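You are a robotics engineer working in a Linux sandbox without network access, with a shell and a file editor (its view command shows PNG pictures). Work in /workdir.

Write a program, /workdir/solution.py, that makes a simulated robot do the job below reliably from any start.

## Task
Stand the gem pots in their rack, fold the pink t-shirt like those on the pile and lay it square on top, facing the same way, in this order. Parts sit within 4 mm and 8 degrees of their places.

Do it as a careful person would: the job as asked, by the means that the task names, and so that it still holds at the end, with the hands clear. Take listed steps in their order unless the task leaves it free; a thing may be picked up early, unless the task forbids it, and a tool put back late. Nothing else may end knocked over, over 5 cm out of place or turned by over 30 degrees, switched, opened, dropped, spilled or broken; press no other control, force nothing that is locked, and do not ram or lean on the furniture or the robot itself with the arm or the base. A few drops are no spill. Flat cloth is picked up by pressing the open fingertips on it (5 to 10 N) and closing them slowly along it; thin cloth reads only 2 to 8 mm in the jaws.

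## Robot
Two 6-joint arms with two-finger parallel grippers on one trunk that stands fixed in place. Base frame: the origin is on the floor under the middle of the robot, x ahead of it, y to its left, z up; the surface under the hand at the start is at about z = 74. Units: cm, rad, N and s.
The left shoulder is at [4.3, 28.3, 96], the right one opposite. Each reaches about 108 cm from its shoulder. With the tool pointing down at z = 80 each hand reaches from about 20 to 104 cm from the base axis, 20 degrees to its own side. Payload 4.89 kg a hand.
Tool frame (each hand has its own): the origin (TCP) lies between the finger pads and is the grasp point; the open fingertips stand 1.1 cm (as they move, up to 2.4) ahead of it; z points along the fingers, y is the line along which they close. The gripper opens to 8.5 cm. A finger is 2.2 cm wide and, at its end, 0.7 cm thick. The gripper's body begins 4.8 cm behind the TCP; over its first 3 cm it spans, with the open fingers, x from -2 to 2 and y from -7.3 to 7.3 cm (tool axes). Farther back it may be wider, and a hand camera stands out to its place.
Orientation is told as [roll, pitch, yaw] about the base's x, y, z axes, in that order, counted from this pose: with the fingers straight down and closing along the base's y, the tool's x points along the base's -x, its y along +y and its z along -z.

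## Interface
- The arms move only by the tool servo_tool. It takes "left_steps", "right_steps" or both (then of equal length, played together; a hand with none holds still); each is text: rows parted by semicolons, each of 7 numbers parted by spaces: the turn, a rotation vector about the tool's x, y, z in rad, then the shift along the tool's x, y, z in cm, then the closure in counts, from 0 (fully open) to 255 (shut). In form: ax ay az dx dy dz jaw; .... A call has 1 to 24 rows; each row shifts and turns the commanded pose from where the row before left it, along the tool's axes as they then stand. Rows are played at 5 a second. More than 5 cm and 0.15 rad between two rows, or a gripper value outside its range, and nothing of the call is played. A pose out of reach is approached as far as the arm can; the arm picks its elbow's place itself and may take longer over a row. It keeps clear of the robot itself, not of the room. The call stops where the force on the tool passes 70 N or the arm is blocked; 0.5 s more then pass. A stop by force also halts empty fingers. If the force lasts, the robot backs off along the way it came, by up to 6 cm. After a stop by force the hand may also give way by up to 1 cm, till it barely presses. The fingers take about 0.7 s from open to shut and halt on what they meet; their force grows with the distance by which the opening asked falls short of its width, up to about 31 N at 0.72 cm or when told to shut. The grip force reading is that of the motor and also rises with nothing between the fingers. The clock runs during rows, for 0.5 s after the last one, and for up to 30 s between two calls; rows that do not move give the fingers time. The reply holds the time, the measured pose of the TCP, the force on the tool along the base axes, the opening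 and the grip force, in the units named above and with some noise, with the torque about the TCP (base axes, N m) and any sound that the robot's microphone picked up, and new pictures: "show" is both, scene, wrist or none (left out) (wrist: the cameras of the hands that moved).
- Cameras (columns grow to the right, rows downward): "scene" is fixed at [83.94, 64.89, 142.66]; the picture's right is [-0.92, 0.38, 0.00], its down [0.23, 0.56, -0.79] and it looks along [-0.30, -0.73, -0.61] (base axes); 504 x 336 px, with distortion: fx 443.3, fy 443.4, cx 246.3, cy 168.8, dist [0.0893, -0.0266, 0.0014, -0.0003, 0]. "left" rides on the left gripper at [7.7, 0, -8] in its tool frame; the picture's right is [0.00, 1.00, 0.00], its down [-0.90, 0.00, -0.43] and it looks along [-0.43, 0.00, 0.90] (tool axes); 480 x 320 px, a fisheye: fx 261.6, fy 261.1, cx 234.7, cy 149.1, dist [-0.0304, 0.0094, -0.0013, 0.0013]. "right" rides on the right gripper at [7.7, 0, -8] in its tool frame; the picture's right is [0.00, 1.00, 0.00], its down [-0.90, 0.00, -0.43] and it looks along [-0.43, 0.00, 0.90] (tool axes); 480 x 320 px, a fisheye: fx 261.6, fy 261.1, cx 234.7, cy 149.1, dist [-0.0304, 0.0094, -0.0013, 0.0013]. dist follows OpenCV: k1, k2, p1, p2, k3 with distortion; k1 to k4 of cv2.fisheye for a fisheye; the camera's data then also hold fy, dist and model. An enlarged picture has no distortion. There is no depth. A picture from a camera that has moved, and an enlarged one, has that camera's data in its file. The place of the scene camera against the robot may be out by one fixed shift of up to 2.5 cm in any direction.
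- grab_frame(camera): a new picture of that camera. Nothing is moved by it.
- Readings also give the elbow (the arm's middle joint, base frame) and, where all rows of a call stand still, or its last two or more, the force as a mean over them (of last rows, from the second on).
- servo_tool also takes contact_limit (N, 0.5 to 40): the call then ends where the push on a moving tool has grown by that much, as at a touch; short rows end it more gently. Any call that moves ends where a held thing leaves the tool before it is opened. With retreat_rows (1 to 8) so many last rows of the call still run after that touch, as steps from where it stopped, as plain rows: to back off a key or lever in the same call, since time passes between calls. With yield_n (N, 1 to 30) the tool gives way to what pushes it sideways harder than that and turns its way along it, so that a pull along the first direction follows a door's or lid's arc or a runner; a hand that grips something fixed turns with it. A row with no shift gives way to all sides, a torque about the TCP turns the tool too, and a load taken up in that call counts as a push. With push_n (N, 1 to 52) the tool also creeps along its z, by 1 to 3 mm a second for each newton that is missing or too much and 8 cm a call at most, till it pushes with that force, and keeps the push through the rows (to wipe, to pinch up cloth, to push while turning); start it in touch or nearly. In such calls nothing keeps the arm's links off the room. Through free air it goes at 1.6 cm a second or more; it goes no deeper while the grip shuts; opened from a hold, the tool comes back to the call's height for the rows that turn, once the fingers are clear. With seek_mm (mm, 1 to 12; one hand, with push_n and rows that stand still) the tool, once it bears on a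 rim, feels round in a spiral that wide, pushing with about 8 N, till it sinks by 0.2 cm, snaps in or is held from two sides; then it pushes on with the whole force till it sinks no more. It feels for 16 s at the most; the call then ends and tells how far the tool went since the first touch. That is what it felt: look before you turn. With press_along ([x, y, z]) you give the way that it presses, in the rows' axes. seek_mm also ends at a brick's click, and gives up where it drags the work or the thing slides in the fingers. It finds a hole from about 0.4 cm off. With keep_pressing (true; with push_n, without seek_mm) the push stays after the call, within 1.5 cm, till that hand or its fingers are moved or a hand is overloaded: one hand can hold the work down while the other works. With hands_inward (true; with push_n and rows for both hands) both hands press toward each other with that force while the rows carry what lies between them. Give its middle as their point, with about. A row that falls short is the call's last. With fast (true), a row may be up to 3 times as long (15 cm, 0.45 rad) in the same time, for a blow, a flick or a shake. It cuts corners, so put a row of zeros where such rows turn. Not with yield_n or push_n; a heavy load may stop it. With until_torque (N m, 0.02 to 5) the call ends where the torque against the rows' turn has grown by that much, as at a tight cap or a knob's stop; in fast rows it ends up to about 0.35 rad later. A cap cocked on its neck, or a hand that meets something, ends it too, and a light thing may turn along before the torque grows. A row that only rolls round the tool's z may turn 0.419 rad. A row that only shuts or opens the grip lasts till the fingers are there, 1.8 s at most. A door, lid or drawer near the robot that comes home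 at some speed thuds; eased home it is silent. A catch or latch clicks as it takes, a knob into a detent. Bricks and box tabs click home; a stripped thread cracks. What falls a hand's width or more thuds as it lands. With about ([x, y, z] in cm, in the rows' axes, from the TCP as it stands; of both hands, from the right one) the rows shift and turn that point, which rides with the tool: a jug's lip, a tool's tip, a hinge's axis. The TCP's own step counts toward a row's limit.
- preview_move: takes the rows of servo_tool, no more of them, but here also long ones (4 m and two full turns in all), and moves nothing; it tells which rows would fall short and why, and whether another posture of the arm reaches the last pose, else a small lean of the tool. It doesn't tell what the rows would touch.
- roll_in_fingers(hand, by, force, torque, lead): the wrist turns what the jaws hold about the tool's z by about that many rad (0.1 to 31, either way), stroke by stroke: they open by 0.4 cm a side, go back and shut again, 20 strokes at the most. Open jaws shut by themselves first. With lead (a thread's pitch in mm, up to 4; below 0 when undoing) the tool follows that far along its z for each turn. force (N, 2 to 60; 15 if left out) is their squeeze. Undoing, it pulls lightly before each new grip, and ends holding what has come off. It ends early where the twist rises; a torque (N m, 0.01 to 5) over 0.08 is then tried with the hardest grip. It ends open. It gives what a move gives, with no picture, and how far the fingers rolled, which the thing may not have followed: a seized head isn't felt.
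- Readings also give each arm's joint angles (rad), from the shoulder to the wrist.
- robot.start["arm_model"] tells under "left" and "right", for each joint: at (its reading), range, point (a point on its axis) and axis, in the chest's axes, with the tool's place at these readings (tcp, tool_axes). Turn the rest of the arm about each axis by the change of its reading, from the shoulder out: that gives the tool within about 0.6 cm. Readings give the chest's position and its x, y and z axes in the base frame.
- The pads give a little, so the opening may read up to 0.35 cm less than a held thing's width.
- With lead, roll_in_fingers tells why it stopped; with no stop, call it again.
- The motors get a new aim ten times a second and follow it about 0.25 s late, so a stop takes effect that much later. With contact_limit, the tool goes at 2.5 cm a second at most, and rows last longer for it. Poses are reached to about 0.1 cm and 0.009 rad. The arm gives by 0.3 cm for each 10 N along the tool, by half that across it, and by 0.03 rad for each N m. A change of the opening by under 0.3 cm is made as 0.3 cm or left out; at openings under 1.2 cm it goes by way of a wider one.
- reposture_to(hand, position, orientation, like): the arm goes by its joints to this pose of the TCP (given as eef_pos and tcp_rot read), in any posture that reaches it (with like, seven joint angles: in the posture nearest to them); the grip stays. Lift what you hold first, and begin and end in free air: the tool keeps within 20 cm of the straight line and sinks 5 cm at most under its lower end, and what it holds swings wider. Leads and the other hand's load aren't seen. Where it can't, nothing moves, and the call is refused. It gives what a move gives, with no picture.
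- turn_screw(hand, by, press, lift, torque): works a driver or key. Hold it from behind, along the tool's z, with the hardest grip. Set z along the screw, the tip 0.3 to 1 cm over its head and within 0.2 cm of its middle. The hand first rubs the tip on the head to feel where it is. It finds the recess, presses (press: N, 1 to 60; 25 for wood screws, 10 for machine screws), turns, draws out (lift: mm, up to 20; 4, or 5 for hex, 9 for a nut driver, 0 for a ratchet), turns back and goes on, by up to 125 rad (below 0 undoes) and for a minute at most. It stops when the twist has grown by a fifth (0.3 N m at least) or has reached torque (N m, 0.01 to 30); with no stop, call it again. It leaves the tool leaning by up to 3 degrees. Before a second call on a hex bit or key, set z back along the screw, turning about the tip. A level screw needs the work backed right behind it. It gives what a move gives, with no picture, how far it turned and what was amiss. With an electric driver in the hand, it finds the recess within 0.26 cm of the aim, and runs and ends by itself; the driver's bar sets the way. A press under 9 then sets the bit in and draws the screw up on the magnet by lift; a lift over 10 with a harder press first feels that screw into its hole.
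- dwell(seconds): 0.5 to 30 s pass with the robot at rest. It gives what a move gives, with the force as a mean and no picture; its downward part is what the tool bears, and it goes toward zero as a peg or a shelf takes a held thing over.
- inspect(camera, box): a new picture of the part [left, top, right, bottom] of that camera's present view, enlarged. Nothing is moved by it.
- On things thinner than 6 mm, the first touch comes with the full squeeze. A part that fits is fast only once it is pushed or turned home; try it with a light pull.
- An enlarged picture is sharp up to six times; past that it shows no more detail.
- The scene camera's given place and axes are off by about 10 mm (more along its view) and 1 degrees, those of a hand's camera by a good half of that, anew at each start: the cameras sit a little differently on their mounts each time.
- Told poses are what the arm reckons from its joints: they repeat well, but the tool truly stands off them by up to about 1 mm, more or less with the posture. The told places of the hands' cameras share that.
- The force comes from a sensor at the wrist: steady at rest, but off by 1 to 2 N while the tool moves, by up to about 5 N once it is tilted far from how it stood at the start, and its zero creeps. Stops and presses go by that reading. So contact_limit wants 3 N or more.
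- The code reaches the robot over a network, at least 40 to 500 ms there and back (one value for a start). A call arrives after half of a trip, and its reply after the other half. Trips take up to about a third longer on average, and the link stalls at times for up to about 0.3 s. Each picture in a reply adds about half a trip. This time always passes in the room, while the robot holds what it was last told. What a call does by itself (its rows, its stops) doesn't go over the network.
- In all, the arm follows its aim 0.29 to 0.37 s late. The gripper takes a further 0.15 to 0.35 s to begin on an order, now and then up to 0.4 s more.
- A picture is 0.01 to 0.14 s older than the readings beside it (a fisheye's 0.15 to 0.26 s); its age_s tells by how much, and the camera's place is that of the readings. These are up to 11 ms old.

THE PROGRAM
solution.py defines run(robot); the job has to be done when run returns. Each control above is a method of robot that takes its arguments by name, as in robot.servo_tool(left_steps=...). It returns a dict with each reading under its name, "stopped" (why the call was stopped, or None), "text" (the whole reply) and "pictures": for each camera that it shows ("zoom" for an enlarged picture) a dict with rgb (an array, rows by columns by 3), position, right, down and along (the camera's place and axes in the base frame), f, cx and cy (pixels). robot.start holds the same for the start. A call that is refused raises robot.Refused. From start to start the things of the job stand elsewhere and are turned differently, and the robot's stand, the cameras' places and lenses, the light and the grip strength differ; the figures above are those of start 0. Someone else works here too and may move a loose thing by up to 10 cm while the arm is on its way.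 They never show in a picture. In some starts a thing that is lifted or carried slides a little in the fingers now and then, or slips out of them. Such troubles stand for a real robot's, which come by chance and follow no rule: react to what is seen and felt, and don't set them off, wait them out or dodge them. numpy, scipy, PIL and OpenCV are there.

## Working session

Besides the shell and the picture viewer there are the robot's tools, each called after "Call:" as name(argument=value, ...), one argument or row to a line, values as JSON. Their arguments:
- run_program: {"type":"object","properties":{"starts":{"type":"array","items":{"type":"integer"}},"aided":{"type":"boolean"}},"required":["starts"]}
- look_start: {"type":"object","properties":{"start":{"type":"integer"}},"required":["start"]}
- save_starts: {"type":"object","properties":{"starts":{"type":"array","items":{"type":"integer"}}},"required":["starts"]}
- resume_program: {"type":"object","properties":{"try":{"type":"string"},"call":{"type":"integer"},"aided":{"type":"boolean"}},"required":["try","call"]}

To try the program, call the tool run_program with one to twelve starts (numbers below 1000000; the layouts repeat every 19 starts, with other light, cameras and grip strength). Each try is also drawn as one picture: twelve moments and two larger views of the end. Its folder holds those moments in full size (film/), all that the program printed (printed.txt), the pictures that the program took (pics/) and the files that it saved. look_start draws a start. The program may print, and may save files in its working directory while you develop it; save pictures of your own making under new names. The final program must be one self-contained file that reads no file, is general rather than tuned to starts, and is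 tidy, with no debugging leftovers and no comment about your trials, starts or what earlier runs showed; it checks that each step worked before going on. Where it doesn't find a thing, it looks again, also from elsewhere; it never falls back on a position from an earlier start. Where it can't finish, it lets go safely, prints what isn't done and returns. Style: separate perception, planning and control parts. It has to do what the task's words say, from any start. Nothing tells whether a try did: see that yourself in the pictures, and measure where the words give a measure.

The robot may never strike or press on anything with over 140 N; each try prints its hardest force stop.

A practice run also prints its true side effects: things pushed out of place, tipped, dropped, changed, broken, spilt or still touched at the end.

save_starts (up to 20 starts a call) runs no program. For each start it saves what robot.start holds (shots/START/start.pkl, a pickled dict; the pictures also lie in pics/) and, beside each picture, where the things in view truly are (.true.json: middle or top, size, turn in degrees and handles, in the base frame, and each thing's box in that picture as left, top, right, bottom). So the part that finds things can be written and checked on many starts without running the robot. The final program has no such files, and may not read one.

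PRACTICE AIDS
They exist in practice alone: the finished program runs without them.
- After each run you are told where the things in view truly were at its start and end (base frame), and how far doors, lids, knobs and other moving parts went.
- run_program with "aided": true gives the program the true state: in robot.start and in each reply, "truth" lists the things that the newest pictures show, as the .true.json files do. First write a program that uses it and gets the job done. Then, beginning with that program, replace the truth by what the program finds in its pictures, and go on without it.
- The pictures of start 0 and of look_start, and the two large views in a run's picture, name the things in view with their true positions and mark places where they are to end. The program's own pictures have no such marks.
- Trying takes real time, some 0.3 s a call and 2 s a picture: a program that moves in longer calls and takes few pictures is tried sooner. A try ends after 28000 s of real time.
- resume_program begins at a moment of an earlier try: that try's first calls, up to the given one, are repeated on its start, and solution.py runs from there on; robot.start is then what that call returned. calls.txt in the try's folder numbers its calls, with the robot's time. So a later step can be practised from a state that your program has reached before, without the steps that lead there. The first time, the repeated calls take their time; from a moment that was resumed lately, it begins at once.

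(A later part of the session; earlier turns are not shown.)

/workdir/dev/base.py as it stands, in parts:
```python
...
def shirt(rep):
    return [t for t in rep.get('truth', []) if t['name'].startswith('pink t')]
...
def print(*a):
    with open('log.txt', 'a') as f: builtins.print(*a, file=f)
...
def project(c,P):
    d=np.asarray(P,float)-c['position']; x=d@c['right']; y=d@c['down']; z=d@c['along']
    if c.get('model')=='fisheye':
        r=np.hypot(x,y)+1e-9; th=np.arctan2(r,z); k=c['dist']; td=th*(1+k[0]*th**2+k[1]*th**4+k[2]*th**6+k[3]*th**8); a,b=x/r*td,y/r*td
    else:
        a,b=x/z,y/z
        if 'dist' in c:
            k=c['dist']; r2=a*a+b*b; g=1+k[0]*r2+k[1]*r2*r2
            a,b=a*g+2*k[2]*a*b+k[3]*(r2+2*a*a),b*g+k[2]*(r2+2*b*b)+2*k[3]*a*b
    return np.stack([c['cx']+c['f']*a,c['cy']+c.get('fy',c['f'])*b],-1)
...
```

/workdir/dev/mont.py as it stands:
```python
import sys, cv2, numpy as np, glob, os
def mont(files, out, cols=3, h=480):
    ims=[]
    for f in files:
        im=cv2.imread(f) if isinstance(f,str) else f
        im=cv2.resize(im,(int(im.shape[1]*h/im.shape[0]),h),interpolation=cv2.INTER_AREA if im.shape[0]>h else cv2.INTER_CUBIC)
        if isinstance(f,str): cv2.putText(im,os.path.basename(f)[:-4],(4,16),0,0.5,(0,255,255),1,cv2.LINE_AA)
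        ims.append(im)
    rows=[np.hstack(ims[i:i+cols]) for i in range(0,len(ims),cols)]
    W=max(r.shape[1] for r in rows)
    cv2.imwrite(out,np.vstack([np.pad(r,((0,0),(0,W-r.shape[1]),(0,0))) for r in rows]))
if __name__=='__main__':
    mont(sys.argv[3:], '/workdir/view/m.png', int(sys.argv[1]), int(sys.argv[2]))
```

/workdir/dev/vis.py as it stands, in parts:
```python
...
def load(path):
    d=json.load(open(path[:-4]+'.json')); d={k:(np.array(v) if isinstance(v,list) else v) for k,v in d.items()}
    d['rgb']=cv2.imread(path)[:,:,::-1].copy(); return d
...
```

View /workdir/view/m.png

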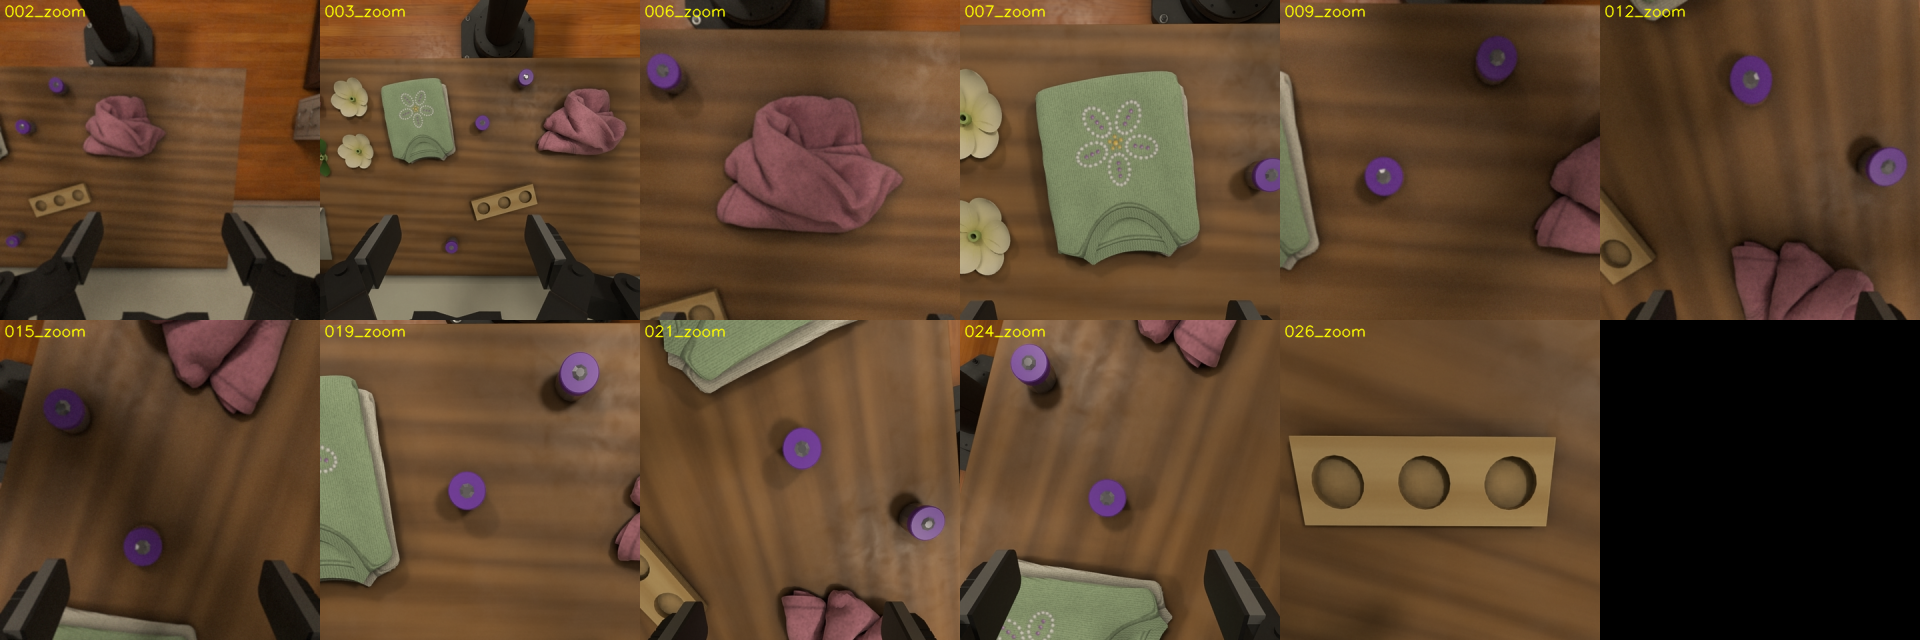

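```bash
mkdir -p /workdir/src && cd /workdir && cat > src/a_head.py <<'EOF'
"""Stand the gem pots in their rack, then spread, fold and stack the pink t-shirt.

Parts of this file: geometry, perception (pictures to places), planning (places to
poses), control (poses to robot calls) and the job itself. Units: cm, rad, N.
"""
from collections import namedtuple

import cv2
import numpy as np
from scipy.optimize import least_squares
from scipy.spatial.transform import Rotation

HANDS = ("left", "right")
OTHER = {"left": "right", "right": "left"}
SIDE = {"left": 1.0, "right": -1.0}
UP = np.array([0.0, 0.0, 1.0])

# The robot.
FINGERS_DOWN = np.diag([-1.0, 1.0, -1.0])
FULL_OPENING = 8.5
TIP = 2.4                       # from the TCP to the fingertips, jaws nearly shut
HALF_FINGER = 1.1
CAMERA_AT = np.array([7.7, 0.0, -8.0])
CAMERA_TILT = 0.444
ARM_BASE = {"left": np.array([6.0, 42.0, 96.0]), "right": np.array([6.0, -42.0, 96.0])}
ARM_OFFSET, WRIST_LINK, HAND_LENGTH, ARM_LENGTH = 13.4, 10.0, 24.2, 80.0
NOMINAL_TABLE = 74.0

# The things of the job.
LID_RADIUS, LID_MIDDLE, POT_HEIGHT = 2.0, 3.25, 3.8
RACK_HALF, RACK_HEIGHT = np.array([10.0, 3.4]), 1.7
WELLS, WELL_RADIUS, WELL_FLOOR = (-6.5, 0.0, 6.5), 1.95, 0.4

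# The flat shirt: u runs from the collar to the hem, v across.
SHIRT_LENGTH, HALF_BODY = 42.3, 15.5
SLEEVE_TIP, CUFF_END, ARMPIT = (10.3, 23.7), (18.8, 19.3), (18.3, 15.9)
HALF_OUTLINE = [(1.0, 0.0), (0.0, 4.5), (1.3, 5.8), (4.3, 12.8), SLEEVE_TIP, CUFF_END,
                ARMPIT, (SHIRT_LENGTH, HALF_BODY)]
SHIRT_OUTLINE = np.array(HALF_OUTLINE + [(u, -v) for u, v in HALF_OUTLINE[:0:-1]])


class Trouble(Exception):
    """A step did not work; the text says how."""


# --------------------------------------------------------------------------- geometry

def heading(angle):
    return np.array([np.cos(angle), np.sin(angle)])


def bearing(vector):
    return float(np.arctan2(vector[1], vector[0]))


def wrap(angle):
    return (angle + np.pi) % (2 * np.pi) - np.pi


def length(vector):
    return np.linalg.norm(vector, axis=-1)


def unit(vector):
    return np.asarray(vector, float) / max(length(vector), 1e-9)


def at_height(xy, z):
    xy = np.asarray(xy, float)[..., :2]
    return np.concatenate([xy, np.full(xy.shape[:-1] + (1,), z)], axis=-1)


def turn(rotation_vector):
    return Rotation.from_rotvec(rotation_vector).as_matrix()


def fingers_down(yaw, lean=0.0):
    """Tool axes: the camera lies behind `yaw`, and the fingers lean forward by `lean`."""
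    return turn(UP * yaw) @ turn([0.0, -lean, 0.0]) @ FINGERS_DOWN


def leaned(axes, toward, angle):
    """Tool axes with the fingers swung toward a level direction."""
    return turn(np.cross(at_height(toward, 0.0), UP) * angle) @ axes


class Frame(namedtuple("Frame", "x y angle")):
    """A place and direction on the table."""

    @property
    def origin(self):
        return np.array([self.x, self.y])

    @property
    def axes(self):
        return np.array([heading(self.angle), heading(self.angle + np.pi / 2)])

    def out(self, points):
        return np.asarray(points, float) @ self.axes + self.origin

    def into(self, points):
        return (np.asarray(points, float) - self.origin) @ self.axes.T


def box_corners(half):
    return np.array([(1, 1), (-1, 1), (-1, -1), (1, -1)]) * np.asarray(half, float)


def along_outline(polygon, spacing):
    """Evenly spaced points on a closed polygon."""
    closed = np.vstack([polygon, polygon[:1]])
    run = np.concatenate([[0.0], np.cumsum(length(np.diff(closed, axis=0)))])
    stops = np.arange(0.0, run[-1], spacing)
    return np.column_stack([np.interp(stops, run, closed[:, k]) for k in (0, 1)])


def box_distance(frame, half, points):
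    """How far points lie outside a rectangle; negative inside."""
    excess = np.abs(frame.into(points)) - half
    return length(np.maximum(excess, 0.0)) + np.minimum(excess.max(axis=-1), 0.0)

EOF
cat > src/b_see.py <<'EOF'

# ------------------------------------------------------------------------- perception

class View:
    """An enlarged hand-camera picture, with the camera's mounting error taken out."""

    def __init__(self, picture, mount, wood):
        self.picture, self.wood = picture, wood
        self.told_position = np.array(picture["position"], float)
        self.told_axes = np.column_stack([picture[k] for k in ("right", "down", "along")])
        self.position = self.told_position + self.told_axes @ mount[:3]
        self.axes = self.told_axes @ turn(mount[3:])

    def slopes(self, points):
        """Rightward and downward slope of the rays to points."""
        local = (np.asarray(points, float) - self.position) @ self.axes
        return local[..., :2] / np.maximum(local[..., 2:], 1e-3)

    def plan(self, centre, half, z, scale):
        """The picture as a map of the level plane at height z, `scale` pixels to a cm."""
        steps = np.arange(-half, half, 1.0 / scale)
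        grid = np.stack(np.meshgrid(centre[0] + steps, centre[1] + steps, indexing="ij"), -1)
        slopes = self.slopes(at_height(grid, z))
        rgb = np.asarray(self.picture["rgb"], np.float32)
        pixels = (slopes * self.picture["f"] + [self.picture["cx"], self.picture["cy"]])
        pixels = pixels.astype(np.float32)
        shrink = self.picture["f"] / length(at_height(centre, z) - self.position) / scale
        rgb = cv2.GaussianBlur(rgb, (0, 0), max(0.7, 0.4 * shrink))
        logs = np.log(cv2.remap(rgb, pixels[..., 0], pixels[..., 1], cv2.INTER_LINEAR) + 4.0)
        tone = np.dstack([logs[..., 0] - logs[..., 1], logs[..., 2] - logs[..., 1], logs[..., 1]])
        inside = np.all((pixels > 1) & (pixels < np.array(rgb.shape[1::-1]) - 2), axis=-1)
        on_hand = (slopes[..., 1] > 0.15) & (tone[..., 0] - self.wood[0] < -0.1) & (
            tone[..., 1] - self.wood[1] < 0.5) & (tone[..., 2] - self.wood[2] < -0.1)
        on_hand = morph(morph(on_hand, cv2.MORPH_OPEN, 1), cv2.MORPH_DILATE, 0.4 * scale)
        return Plan(tone - self.wood.astype(np.float32), inside & ~on_hand, grid, scale)


class Plan:
    """A map of colours relative to the table's wood: log red/green, blue/green, green."""

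    def __init__(self, tone, seen, grid, scale):
        self.tone, self.seen, self.grid, self.scale = tone, seen, grid, scale
        self.red, self.blue, self.light = tone[..., 0], tone[..., 1], tone[..., 2]

    def to_table(self, pixels):
        return np.asarray(pixels, float)[..., ::-1] / self.scale + self.grid[0, 0]

    def to_pixels(self, points):
        return ((np.asarray(points, float) - self.grid[0, 0]) * self.scale)[..., ::-1]

    def sample(self, layer, points):
        pixels = self.to_pixels(points).astype(np.float32)
        flat = pixels.reshape(1, -1, 2)
        values = cv2.remap(layer.astype(np.float32), flat[..., 0], flat[..., 1], cv2.INTER_LINEAR)
        return values.reshape(pixels.shape[:-1])

    def outlines(self, mask, least_area):
        """Outlines of the mask's patches on the table, the largest first."""
        found, _ = cv2.findContours(mask.astype(np.uint8), cv2.RETR_EXTERNAL, cv2.CHAIN_APPROX_NONE)
        found = [c for c in found if cv2.contourArea(c) >= least_area * self.scale ** 2]
        return [self.to_table(c[:, 0]) for c in sorted(found, key=cv2.contourArea, reverse=True)]

    def fill(self, polygon):
        mask = np.zeros(self.seen.shape, np.uint8)
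        cv2.fillPoly(mask, [np.round(self.to_pixels(polygon) * 8).astype(np.int32)], 1, shift=3)
        return mask.astype(bool)

    def purple(self):
        return self.seen & (self.blue > 0.8) & (self.blue - self.red > 0.72)

    def pink(self):
        mask = (self.blue > 0.27) & (self.red > -0.07) & (self.blue - self.red < 0.65)
        return morph(self.seen & mask, cv2.MORPH_OPEN, 0.3 * self.scale)

    def green(self):
        mask = (self.red < -0.33) & (self.blue > 0.0) & (self.blue < 0.45)
        return morph(self.seen & mask, cv2.MORPH_OPEN, 0.3 * self.scale)

    def bare(self):
        return self.seen & (np.abs(self.red) < 0.13) & (self.blue > -0.16) & (self.blue < 0.27)


def morph(mask, operation, radius):
    size = 2 * max(1, int(round(radius))) + 1
    disc = cv2.getStructuringElement(cv2.MORPH_ELLIPSE, (size, size))
    return cv2.morphologyEx(mask.astype(np.uint8), operation, disc).astype(bool)


def area_and_middle(outline):
    moments = cv2.moments(outline.astype(np.float32))
    return moments["m00"], np.array([moments["m10"], moments["m01"]]) / max(moments["m00"], 1e-9)


def hull(outline):
    return cv2.convexHull(outline.astype(np.float32))[:, 0].astype(float)


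def wood_tone(plan):
    """The commonest brown of a map, as an offset to the tone it was drawn with."""
    brown = plan.seen & (plan.red - plan.blue > 0.55) & (plan.red - plan.blue < 1.1)
    return np.median(plan.tone[brown if brown.any() else plan.seen], axis=0)


Lid = namedtuple("Lid", "xy radius round")


def find_lids(view, centre, half, z):
    """The purple lids in a view, each located on the plane at height z."""
    rough = view.plan(centre, half, z, 4)
    lids = []
    for outline in rough.outlines(morph(rough.purple(), cv2.MORPH_CLOSE, 1), 2.5):
        plan = view.plan(outline.mean(axis=0), 5.5, z, 14)
        purple = plan.purple()
        if not purple.any():
            continue
        level = np.median(plan.blue[purple]) - 0.4
        patches = plan.outlines(purple & (plan.blue > level), 2.0)
        if not patches:
            continue
        rim = hull(min(patches, key=lambda patch: length(patch.mean(axis=0) - outline.mean(axis=0))))
        area, middle = area_and_middle(rim)
        radii = length(along_outline(rim, 0.2) - middle)
        whole = plan.sample(plan.seen, middle + (rim - middle) * 1.1).min() > 0.5
        lids.append(Lid(middle, np.sqrt(area / np.pi), whole and radii.min() > 0.74 * radii.max()))
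    return lids


def calibrate(sightings, pots, z):
    """Fit both cameras' mounting errors and the lids' height to sightings of the lids.

    A sighting is (hand, view, pot number, slopes of the ray to its lid).
    """
    def misfit(values):
        mounts, places = values[:12].reshape(2, 6), values[13:].reshape(-1, 2)
        terms = [(mounts / ([0.5] * 3 + [0.01] * 3)).ravel(), [(values[12] - z) / 1.0],
                 (places - pots).ravel() / 5.0]
        for hand, view, number, slopes in sightings:
            mount = mounts[HANDS.index(hand)]
            position = view.told_position + view.told_axes @ mount[:3]
            local = (at_height(places[number], values[12]) - position) @ view.told_axes @ turn(mount[3:])
            terms.append((local[:2] - slopes * local[2]) / (0.02 + 0.0007 * local[2]))
        return np.concatenate(terms)

    first = np.concatenate([np.zeros(12), [z], np.ravel(pots)])
    best = least_squares(misfit, first, loss="soft_l1", f_scale=2.0, x_scale="jac").x
    return dict(zip(HANDS, best[:12].reshape(2, 6))), best[12], best[13:].reshape(-1, 2)


def find_table(plans):
    """The table's near edge (least x) and left edge (greatest y)."""
    bare = np.any([morph(plan.bare() | plan.pink(), cv2.MORPH_OPEN, 2) for plan in plans], axis=0)
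    plan = plans[0]
    top = plan.outlines(morph(bare, cv2.MORPH_CLOSE, 2 * plan.scale), 500.0)
    if not top:
        return None
    rows, columns = np.nonzero(plan.fill(top[0]))
    points = plan.grid[rows, columns]
    near = np.median([points[columns == c, 0].min() for c in np.unique(columns)])
    left = np.median([points[rows == r, 1].max() for r in np.unique(rows)])
    return near, left


def rack_edges():
    """Points on the edges of the rack's top, with normals that point onto the top."""
    points, normals = [], []
    for sign in (1, -1):
        for u in np.linspace(-9.4, 9.4, 24):
            points.append((u, sign * RACK_HALF[1]))
            normals.append((0, -sign))
        for v in np.linspace(-2.8, 2.8, 10):
            points.append((sign * RACK_HALF[0], v))
            normals.append((-sign, 0))
    for u in WELLS:
        for angle in np.linspace(0, 2 * np.pi, 16, endpoint=False):
            points.append((u, 0) + WELL_RADIUS * heading(angle))
            normals.append(heading(angle))
    return np.array(points, float), np.array(normals, float)


def guess_rack(view, centre, half, z):
    """The best match of a pale wooden bar with three holes."""
    plan = view.plan(centre, half + 12.0, z, 2)
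    wooden = plan.seen & (plan.red > -0.24) & (plan.red < 0.1) & (np.abs(plan.blue) < 0.25)
    weight = cv2.GaussianBlur(wooden.astype(np.float32), (0, 0), 14) + 1e-3
    around = cv2.GaussianBlur(plan.light * wooden, (0, 0), 14) / weight
    pale = np.clip((plan.light - around) / 0.35 - plan.red / 0.14 - 0.8, -1.0, 1.0)
    pale = np.where(wooden, pale, np.where(plan.seen & ~plan.purple(), -1.0, 0.0)).astype(np.float32)
    steps = np.arange(-24, 25) / 2.0
    grid = np.stack(np.meshgrid(steps, steps, indexing="ij"), -1)
    best = (-np.inf, None)
    for angle in np.arange(0.0, np.pi, np.pi / 36):
        frame = Frame(0.0, 0.0, angle)
        outside = box_distance(frame, RACK_HALF, grid)
        in_well = np.min([length(frame.into(grid) - (u, 0)) for u in WELLS], axis=0) < WELL_RADIUS
        top, ring = (outside < -0.2) & ~in_well, (outside > 0.6) & (outside < 2.0)
        pattern = (top / top.sum() - ring / ring.sum()).astype(np.float32)
        _, score, _, corner = cv2.minMaxLoc(cv2.matchTemplate(pale, pattern, cv2.TM_CCORR))
        if score > best[0]:
            best = (score, Frame(*plan.to_table(np.add(corner, 24)), angle))
    return best[1] if best[0] > 0.7 else None


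def fit_rack(view, guess, z):
    """Lay the rack's edges on those in the view; None if too few of them agree."""
    plan = view.plan(guess.origin, 13.0, z, 12)
    usable = morph(plan.seen & (plan.blue < 0.3), cv2.MORPH_ERODE, 2)
    points, normals = rack_edges()
    frame = guess
    for reach in (0.9, 0.5, 0.3):
        offsets = np.arange(-reach, reach + 0.01, 0.04)
        probes = frame.out(points[:, None] + normals[:, None] * offsets[:, None])
        step = (normals @ frame.axes)[:, None] * 0.1
        rise = plan.sample(plan.light, probes + step) - plan.sample(plan.light, probes - step)
        rise *= plan.sample(usable, probes) > 0.99
        good = rise.max(axis=1) > 0.08
        if good.sum() < 25:
            return None
        found = probes[np.arange(len(points)), rise.argmax(axis=1)][good]

        def misfit(values):
            return np.sum((Frame(*values).into(found) - points[good]) * normals[good], axis=1)

        frame = Frame(*least_squares(misfit, frame, loss="cauchy", f_scale=0.06).x)
    agreeing = normals[good][np.abs(misfit(frame)) < 0.12]
    return frame if np.linalg.eigvalsh(agreeing.T @ agreeing)[0] > 10.0 else None


def find_rack(view, centre, half, z):
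    guess = guess_rack(view, centre, half, z)
    return None if guess is None else fit_rack(view, guess, z)


Packet = namedtuple("Packet", "frame half")


def fit_packet(outline, facing):
    """The rectangle round a folded shirt, its first axis within 45 degrees of `facing`."""
    points = along_outline(outline, 0.25)
    angle = facing + (np.radians(cv2.minAreaRect(points.astype(np.float32))[2]) - facing
                      + np.pi / 4) % (np.pi / 2) - np.pi / 4
    local = Frame(*area_and_middle(outline)[1], angle).into(points)
    flanks = [local[(np.abs(local[:, 0]) < 0.7 * local[:, 0].max()) & (sign * local[:, 1] > 0)]
              for sign in (1, -1)]
    angle += np.mean([np.arctan(np.polyfit(*flank.T, 1)[0]) for flank in flanks])
    local = Frame(0.0, 0.0, angle).into(points)
    low, high = np.percentile(local, [1.0, 99.0], axis=0)
    return Packet(Frame(*Frame(0.0, 0.0, angle).out((low + high) / 2), angle), (high - low) / 2)


def find_pile(view, centre, half, z):
    """The top shirt of the pile, its first axis toward the collar."""
    plan = view.plan(centre, half, z, 6)
    for outline in plan.outlines(morph(plan.green(), cv2.MORPH_CLOSE, 3), 220.0):
        corners = cv2.boxPoints(cv2.minAreaRect(outline.astype(np.float32)))
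        packet = fit_packet(outline, bearing(max(np.diff(corners[:3], axis=0), key=length)))
        if not 7.0 < packet.half[1] < packet.half[0] < 14.0:
            continue
        inside = plan.fill(outline)
        across = np.linspace(-0.9, 0.9, 30) * packet.half[1]
        filled = [plan.sample(inside, packet.frame.out([(end * (packet.half[0] - 0.8), v) for v in across])).mean()
                  for end in (1, -1)]
        # The collar's end is the ragged one; the fold at the other end is straight.
        angle = packet.frame.angle + (np.pi if filled[0] > filled[1] else 0.0)
        return Packet(Frame(*packet.frame.origin, wrap(angle)), packet.half)
    return None

EOF
cat > /tmp/t1.py <<'EOF'
import pickle,glob,time,json
exec(open('/workdir/src/a_head.py').read()+open('/workdir/src/b_see.py').read())
np.set_printoptions(precision=2,suppress=True,linewidth=200)
for r in sorted(glob.glob('/workdir/runs/014_*')):
    n=r.split('start')[1]; T={}
    for c in ['scene','left','right']:
        for t in json.load(open(f'/workdir/shots/{n}/pics/000_{c}.true.json'))['things']: T[(t['name'],tuple(t['centre']))]=t
    T=list(T.values()); get=lambda s:[t for t in T if s in t['name']]
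    D=pickle.load(open(r+'/data.pkl','rb')); wood={}; t0=time.time()
    for d in D[:2]:
        wood[d['hand']]=wood_tone(View(d['pic'],np.zeros(6),np.zeros(3)).plan((62,20 if d['hand']=='left' else -10),22,74,2))
    V=[View(d['pic'],np.zeros(6),wood[d['hand']]) for d in D]
    print(n,wood,'table',find_table([v.plan((65,15),62,74,2) for v in V[:2]]),'ring',get('petal')[0]['centre'])
    pots=np.array([l.xy for l in find_lids(V[1],(65,-5),45,77.25)]); 
    S=[]
    for d,v in zip(D,V):
        for l in find_lids(v,(65,-5),45,77.25):
            k=np.argmin(length(pots-l.xy))
            if l.round and length(pots[k]-l.xy)<3.5: S.append((d['hand'],v,k,v.slopes(at_height(l.xy,77.25))))
    m,z,P=calibrate(S,pots,77.25)
    TP=np.array([t['centre'][:2] for t in get('gem pot')])
    print(' n',len(S),'z %.2f'%z,m,'\n  err',np.array([p-TP[np.argmin(length(TP-p))] for p in P]).ravel(),'t',time.time()-t0)
    V=[View(d['pic'],m[d['hand']],wood[d['hand']]) for d in D]
    rk=get('rack')[0]
    for d,v in zip(D,V):
        if d['tag'] in('survey','rack'):
            t0=time.time(); f=find_rack(v,(70,-10),35,75.7)
            print('  rack',d['tag'],None if f is None else (f.origin-rk['centre'][:2],round((np.degrees(f.angle)-rk['yaw']+90)%180-90,1)),round(time.time()-t0,2),end='')
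    print()
    g=get('green')[0]
    for d,v in zip(D,V):
        if d['hand']=='right' and d['tag'] in('survey','pile'):
            p=find_pile(v,(55,-25),35,77.7); print('  pile',p.frame.origin-g['centre'][:2],round(np.degrees(p.frame.angle)-g['yaw']-90,1),p.half*2,end='')
    print()
    pl=V[-1].plan(f.origin,12,75.7,25); im=np.clip(pl.light*120+110,0,255).astype(np.uint8); im=cv2.cvtColor(im,cv2.COLOR_GRAY2BGR)
    for q in pl.to_pixels(f.out(rack_edges()[0])): cv2.circle(im,tuple(int(round(x)) for x in q),1,(0,0,255),-1)
    cv2.imwrite(f'/workdir/view/r{n}.png',im)
    pickle.dump((m,wood),open(r+'/cal.pkl','wb'))
EOF
python3 /tmp/t1.py; python3 dev/mont.py 2 600 view/r3.png view/r14.png
```

```text
14 {'left': array([ 0.35, -0.47,  4.23], dtype=float32), 'right': array([ 0.32, -0.44,  4.36], dtype=float32)} table (np.float64(38.5), np.float64(53.5)) ring [50.8, -51.7, 75.1]
 n 17 z 77.21 {'left': array([-0.28, -0.36, -0.03,  0.  ,  0.  , -0.01]), 'right': array([ 0.42, -0.08, -0.44,  0.  , -0.  , -0.  ])} 
  err [-0.34  0.01 -0.04  0.11 -0.07 -0.02] t 1.1232802867889404
  rack survey (array([-0.23,  0.3 ]), np.float64(-0.7)) 0.17  rack survey (array([-0.15,  0.1 ]), np.float64(-0.4)) 0.14  rack rack (array([-0.01,  0.26]), np.float64(-0.3)) 0.2
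  pile [-0.07  0.25] 1.7 [21.35 17.5 ]  pile [-0.26  0.1 ] 1.5 [21.3  17.54]
16 {'left': array([ 0.26, -0.35,  4.27], dtype=float32), 'right': array([ 0.26, -0.35,  4.38], dtype=float32)} table (np.float64(28.5), np.float64(43.0)) ring [55.8, -61.7, 75.1]
 n 19 z 77.59 {'left': array([ 0.15, -0.  , -0.56, -0.01,  0.01, -0.  ]), 'right': array([ 0.05,  0.41,  0.67, -0.  ,  0.  ,  0.01])} 
  err [0.14 0.02 0.08 0.07 0.1  0.08] t 0.8793277740478516
  rack survey (array([0.12, 0.2 ]), np.float64(0.3)) 0.11  rack survey (array([0.03, 0.03]), np.float64(-0.1)) 0.12  rack rack (array([0.07, 0.04]), np.float64(-0.2)) 0.12
  pile [0.22 0.2 ] 0.9 [21.82 17.76]  pile [-0.16  0.08] 0.6 [21.5  17.77]
3 {'left': array([ 0.38, -0.43,  4.48], dtype=float32), 'right': array([ 0.33, -0.4 ,  4.62], dtype=float32)} table (np.float64(32.0), np.float64(48.5)) ring [65.8, -56.7, 75.1]
 n 14 z 77.14 {'left': array([ 0.19, -0.06, -0.07, -0.  , -0.  ,  0.  ]), 'right': array([-0.  , -0.22, -0.25, -0.  ,  0.01, -0.02])} 
  err [-0.05  0.13 -0.12  0.14 -0.03  0.05] t 1.0275001525878906
  rack survey (array([-0.05,  0.51]), np.float64(0.3)) 0.15  rack survey (array([-0.11,  0.32]), np.float64(0.3)) 0.14  rack rack (array([-0.07,  0.17]), np.float64(0.8)) 0.14
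  pile [0.06 0.27] 1.5 [21.42 17.54]  pile [-0.14 -0.  ] 1.3 [21.26 17.54]
6 {'left': array([ 0.3 , -0.35,  4.31], dtype=float32), 'right': array([ 0.32, -0.38,  4.24], dtype=float32)} table (np.float64(25.5), np.float64(58.5)) ring [50.8, -46.7, 75.1]
 n 21 z 77.23 {'left': array([-0.03,  0.06,  0.45,  0.01,  0.  , -0.01]), 'right': array([-0.3 ,  0.17,  0.62, -0.01,  0.  ,  0.01])} 
  err [-0.07 -0.03 -0.04  0.01 -0.04  0.02] t 1.0286593437194824
  rack survey (array([-0.19,  0.14]), np.float64(-0.7)) 0.14  rack survey (array([-0.07, -0.12]), np.float64(-0.6)) 0.13  rack rack (array([-0.07, -0.08]), np.float64(-0.4)) 0.15
  pile [0.24 0.02] 1.5 [21.79 17.65]  pile [-0.29  0.01] 1.2 [21.51 17.67]
```

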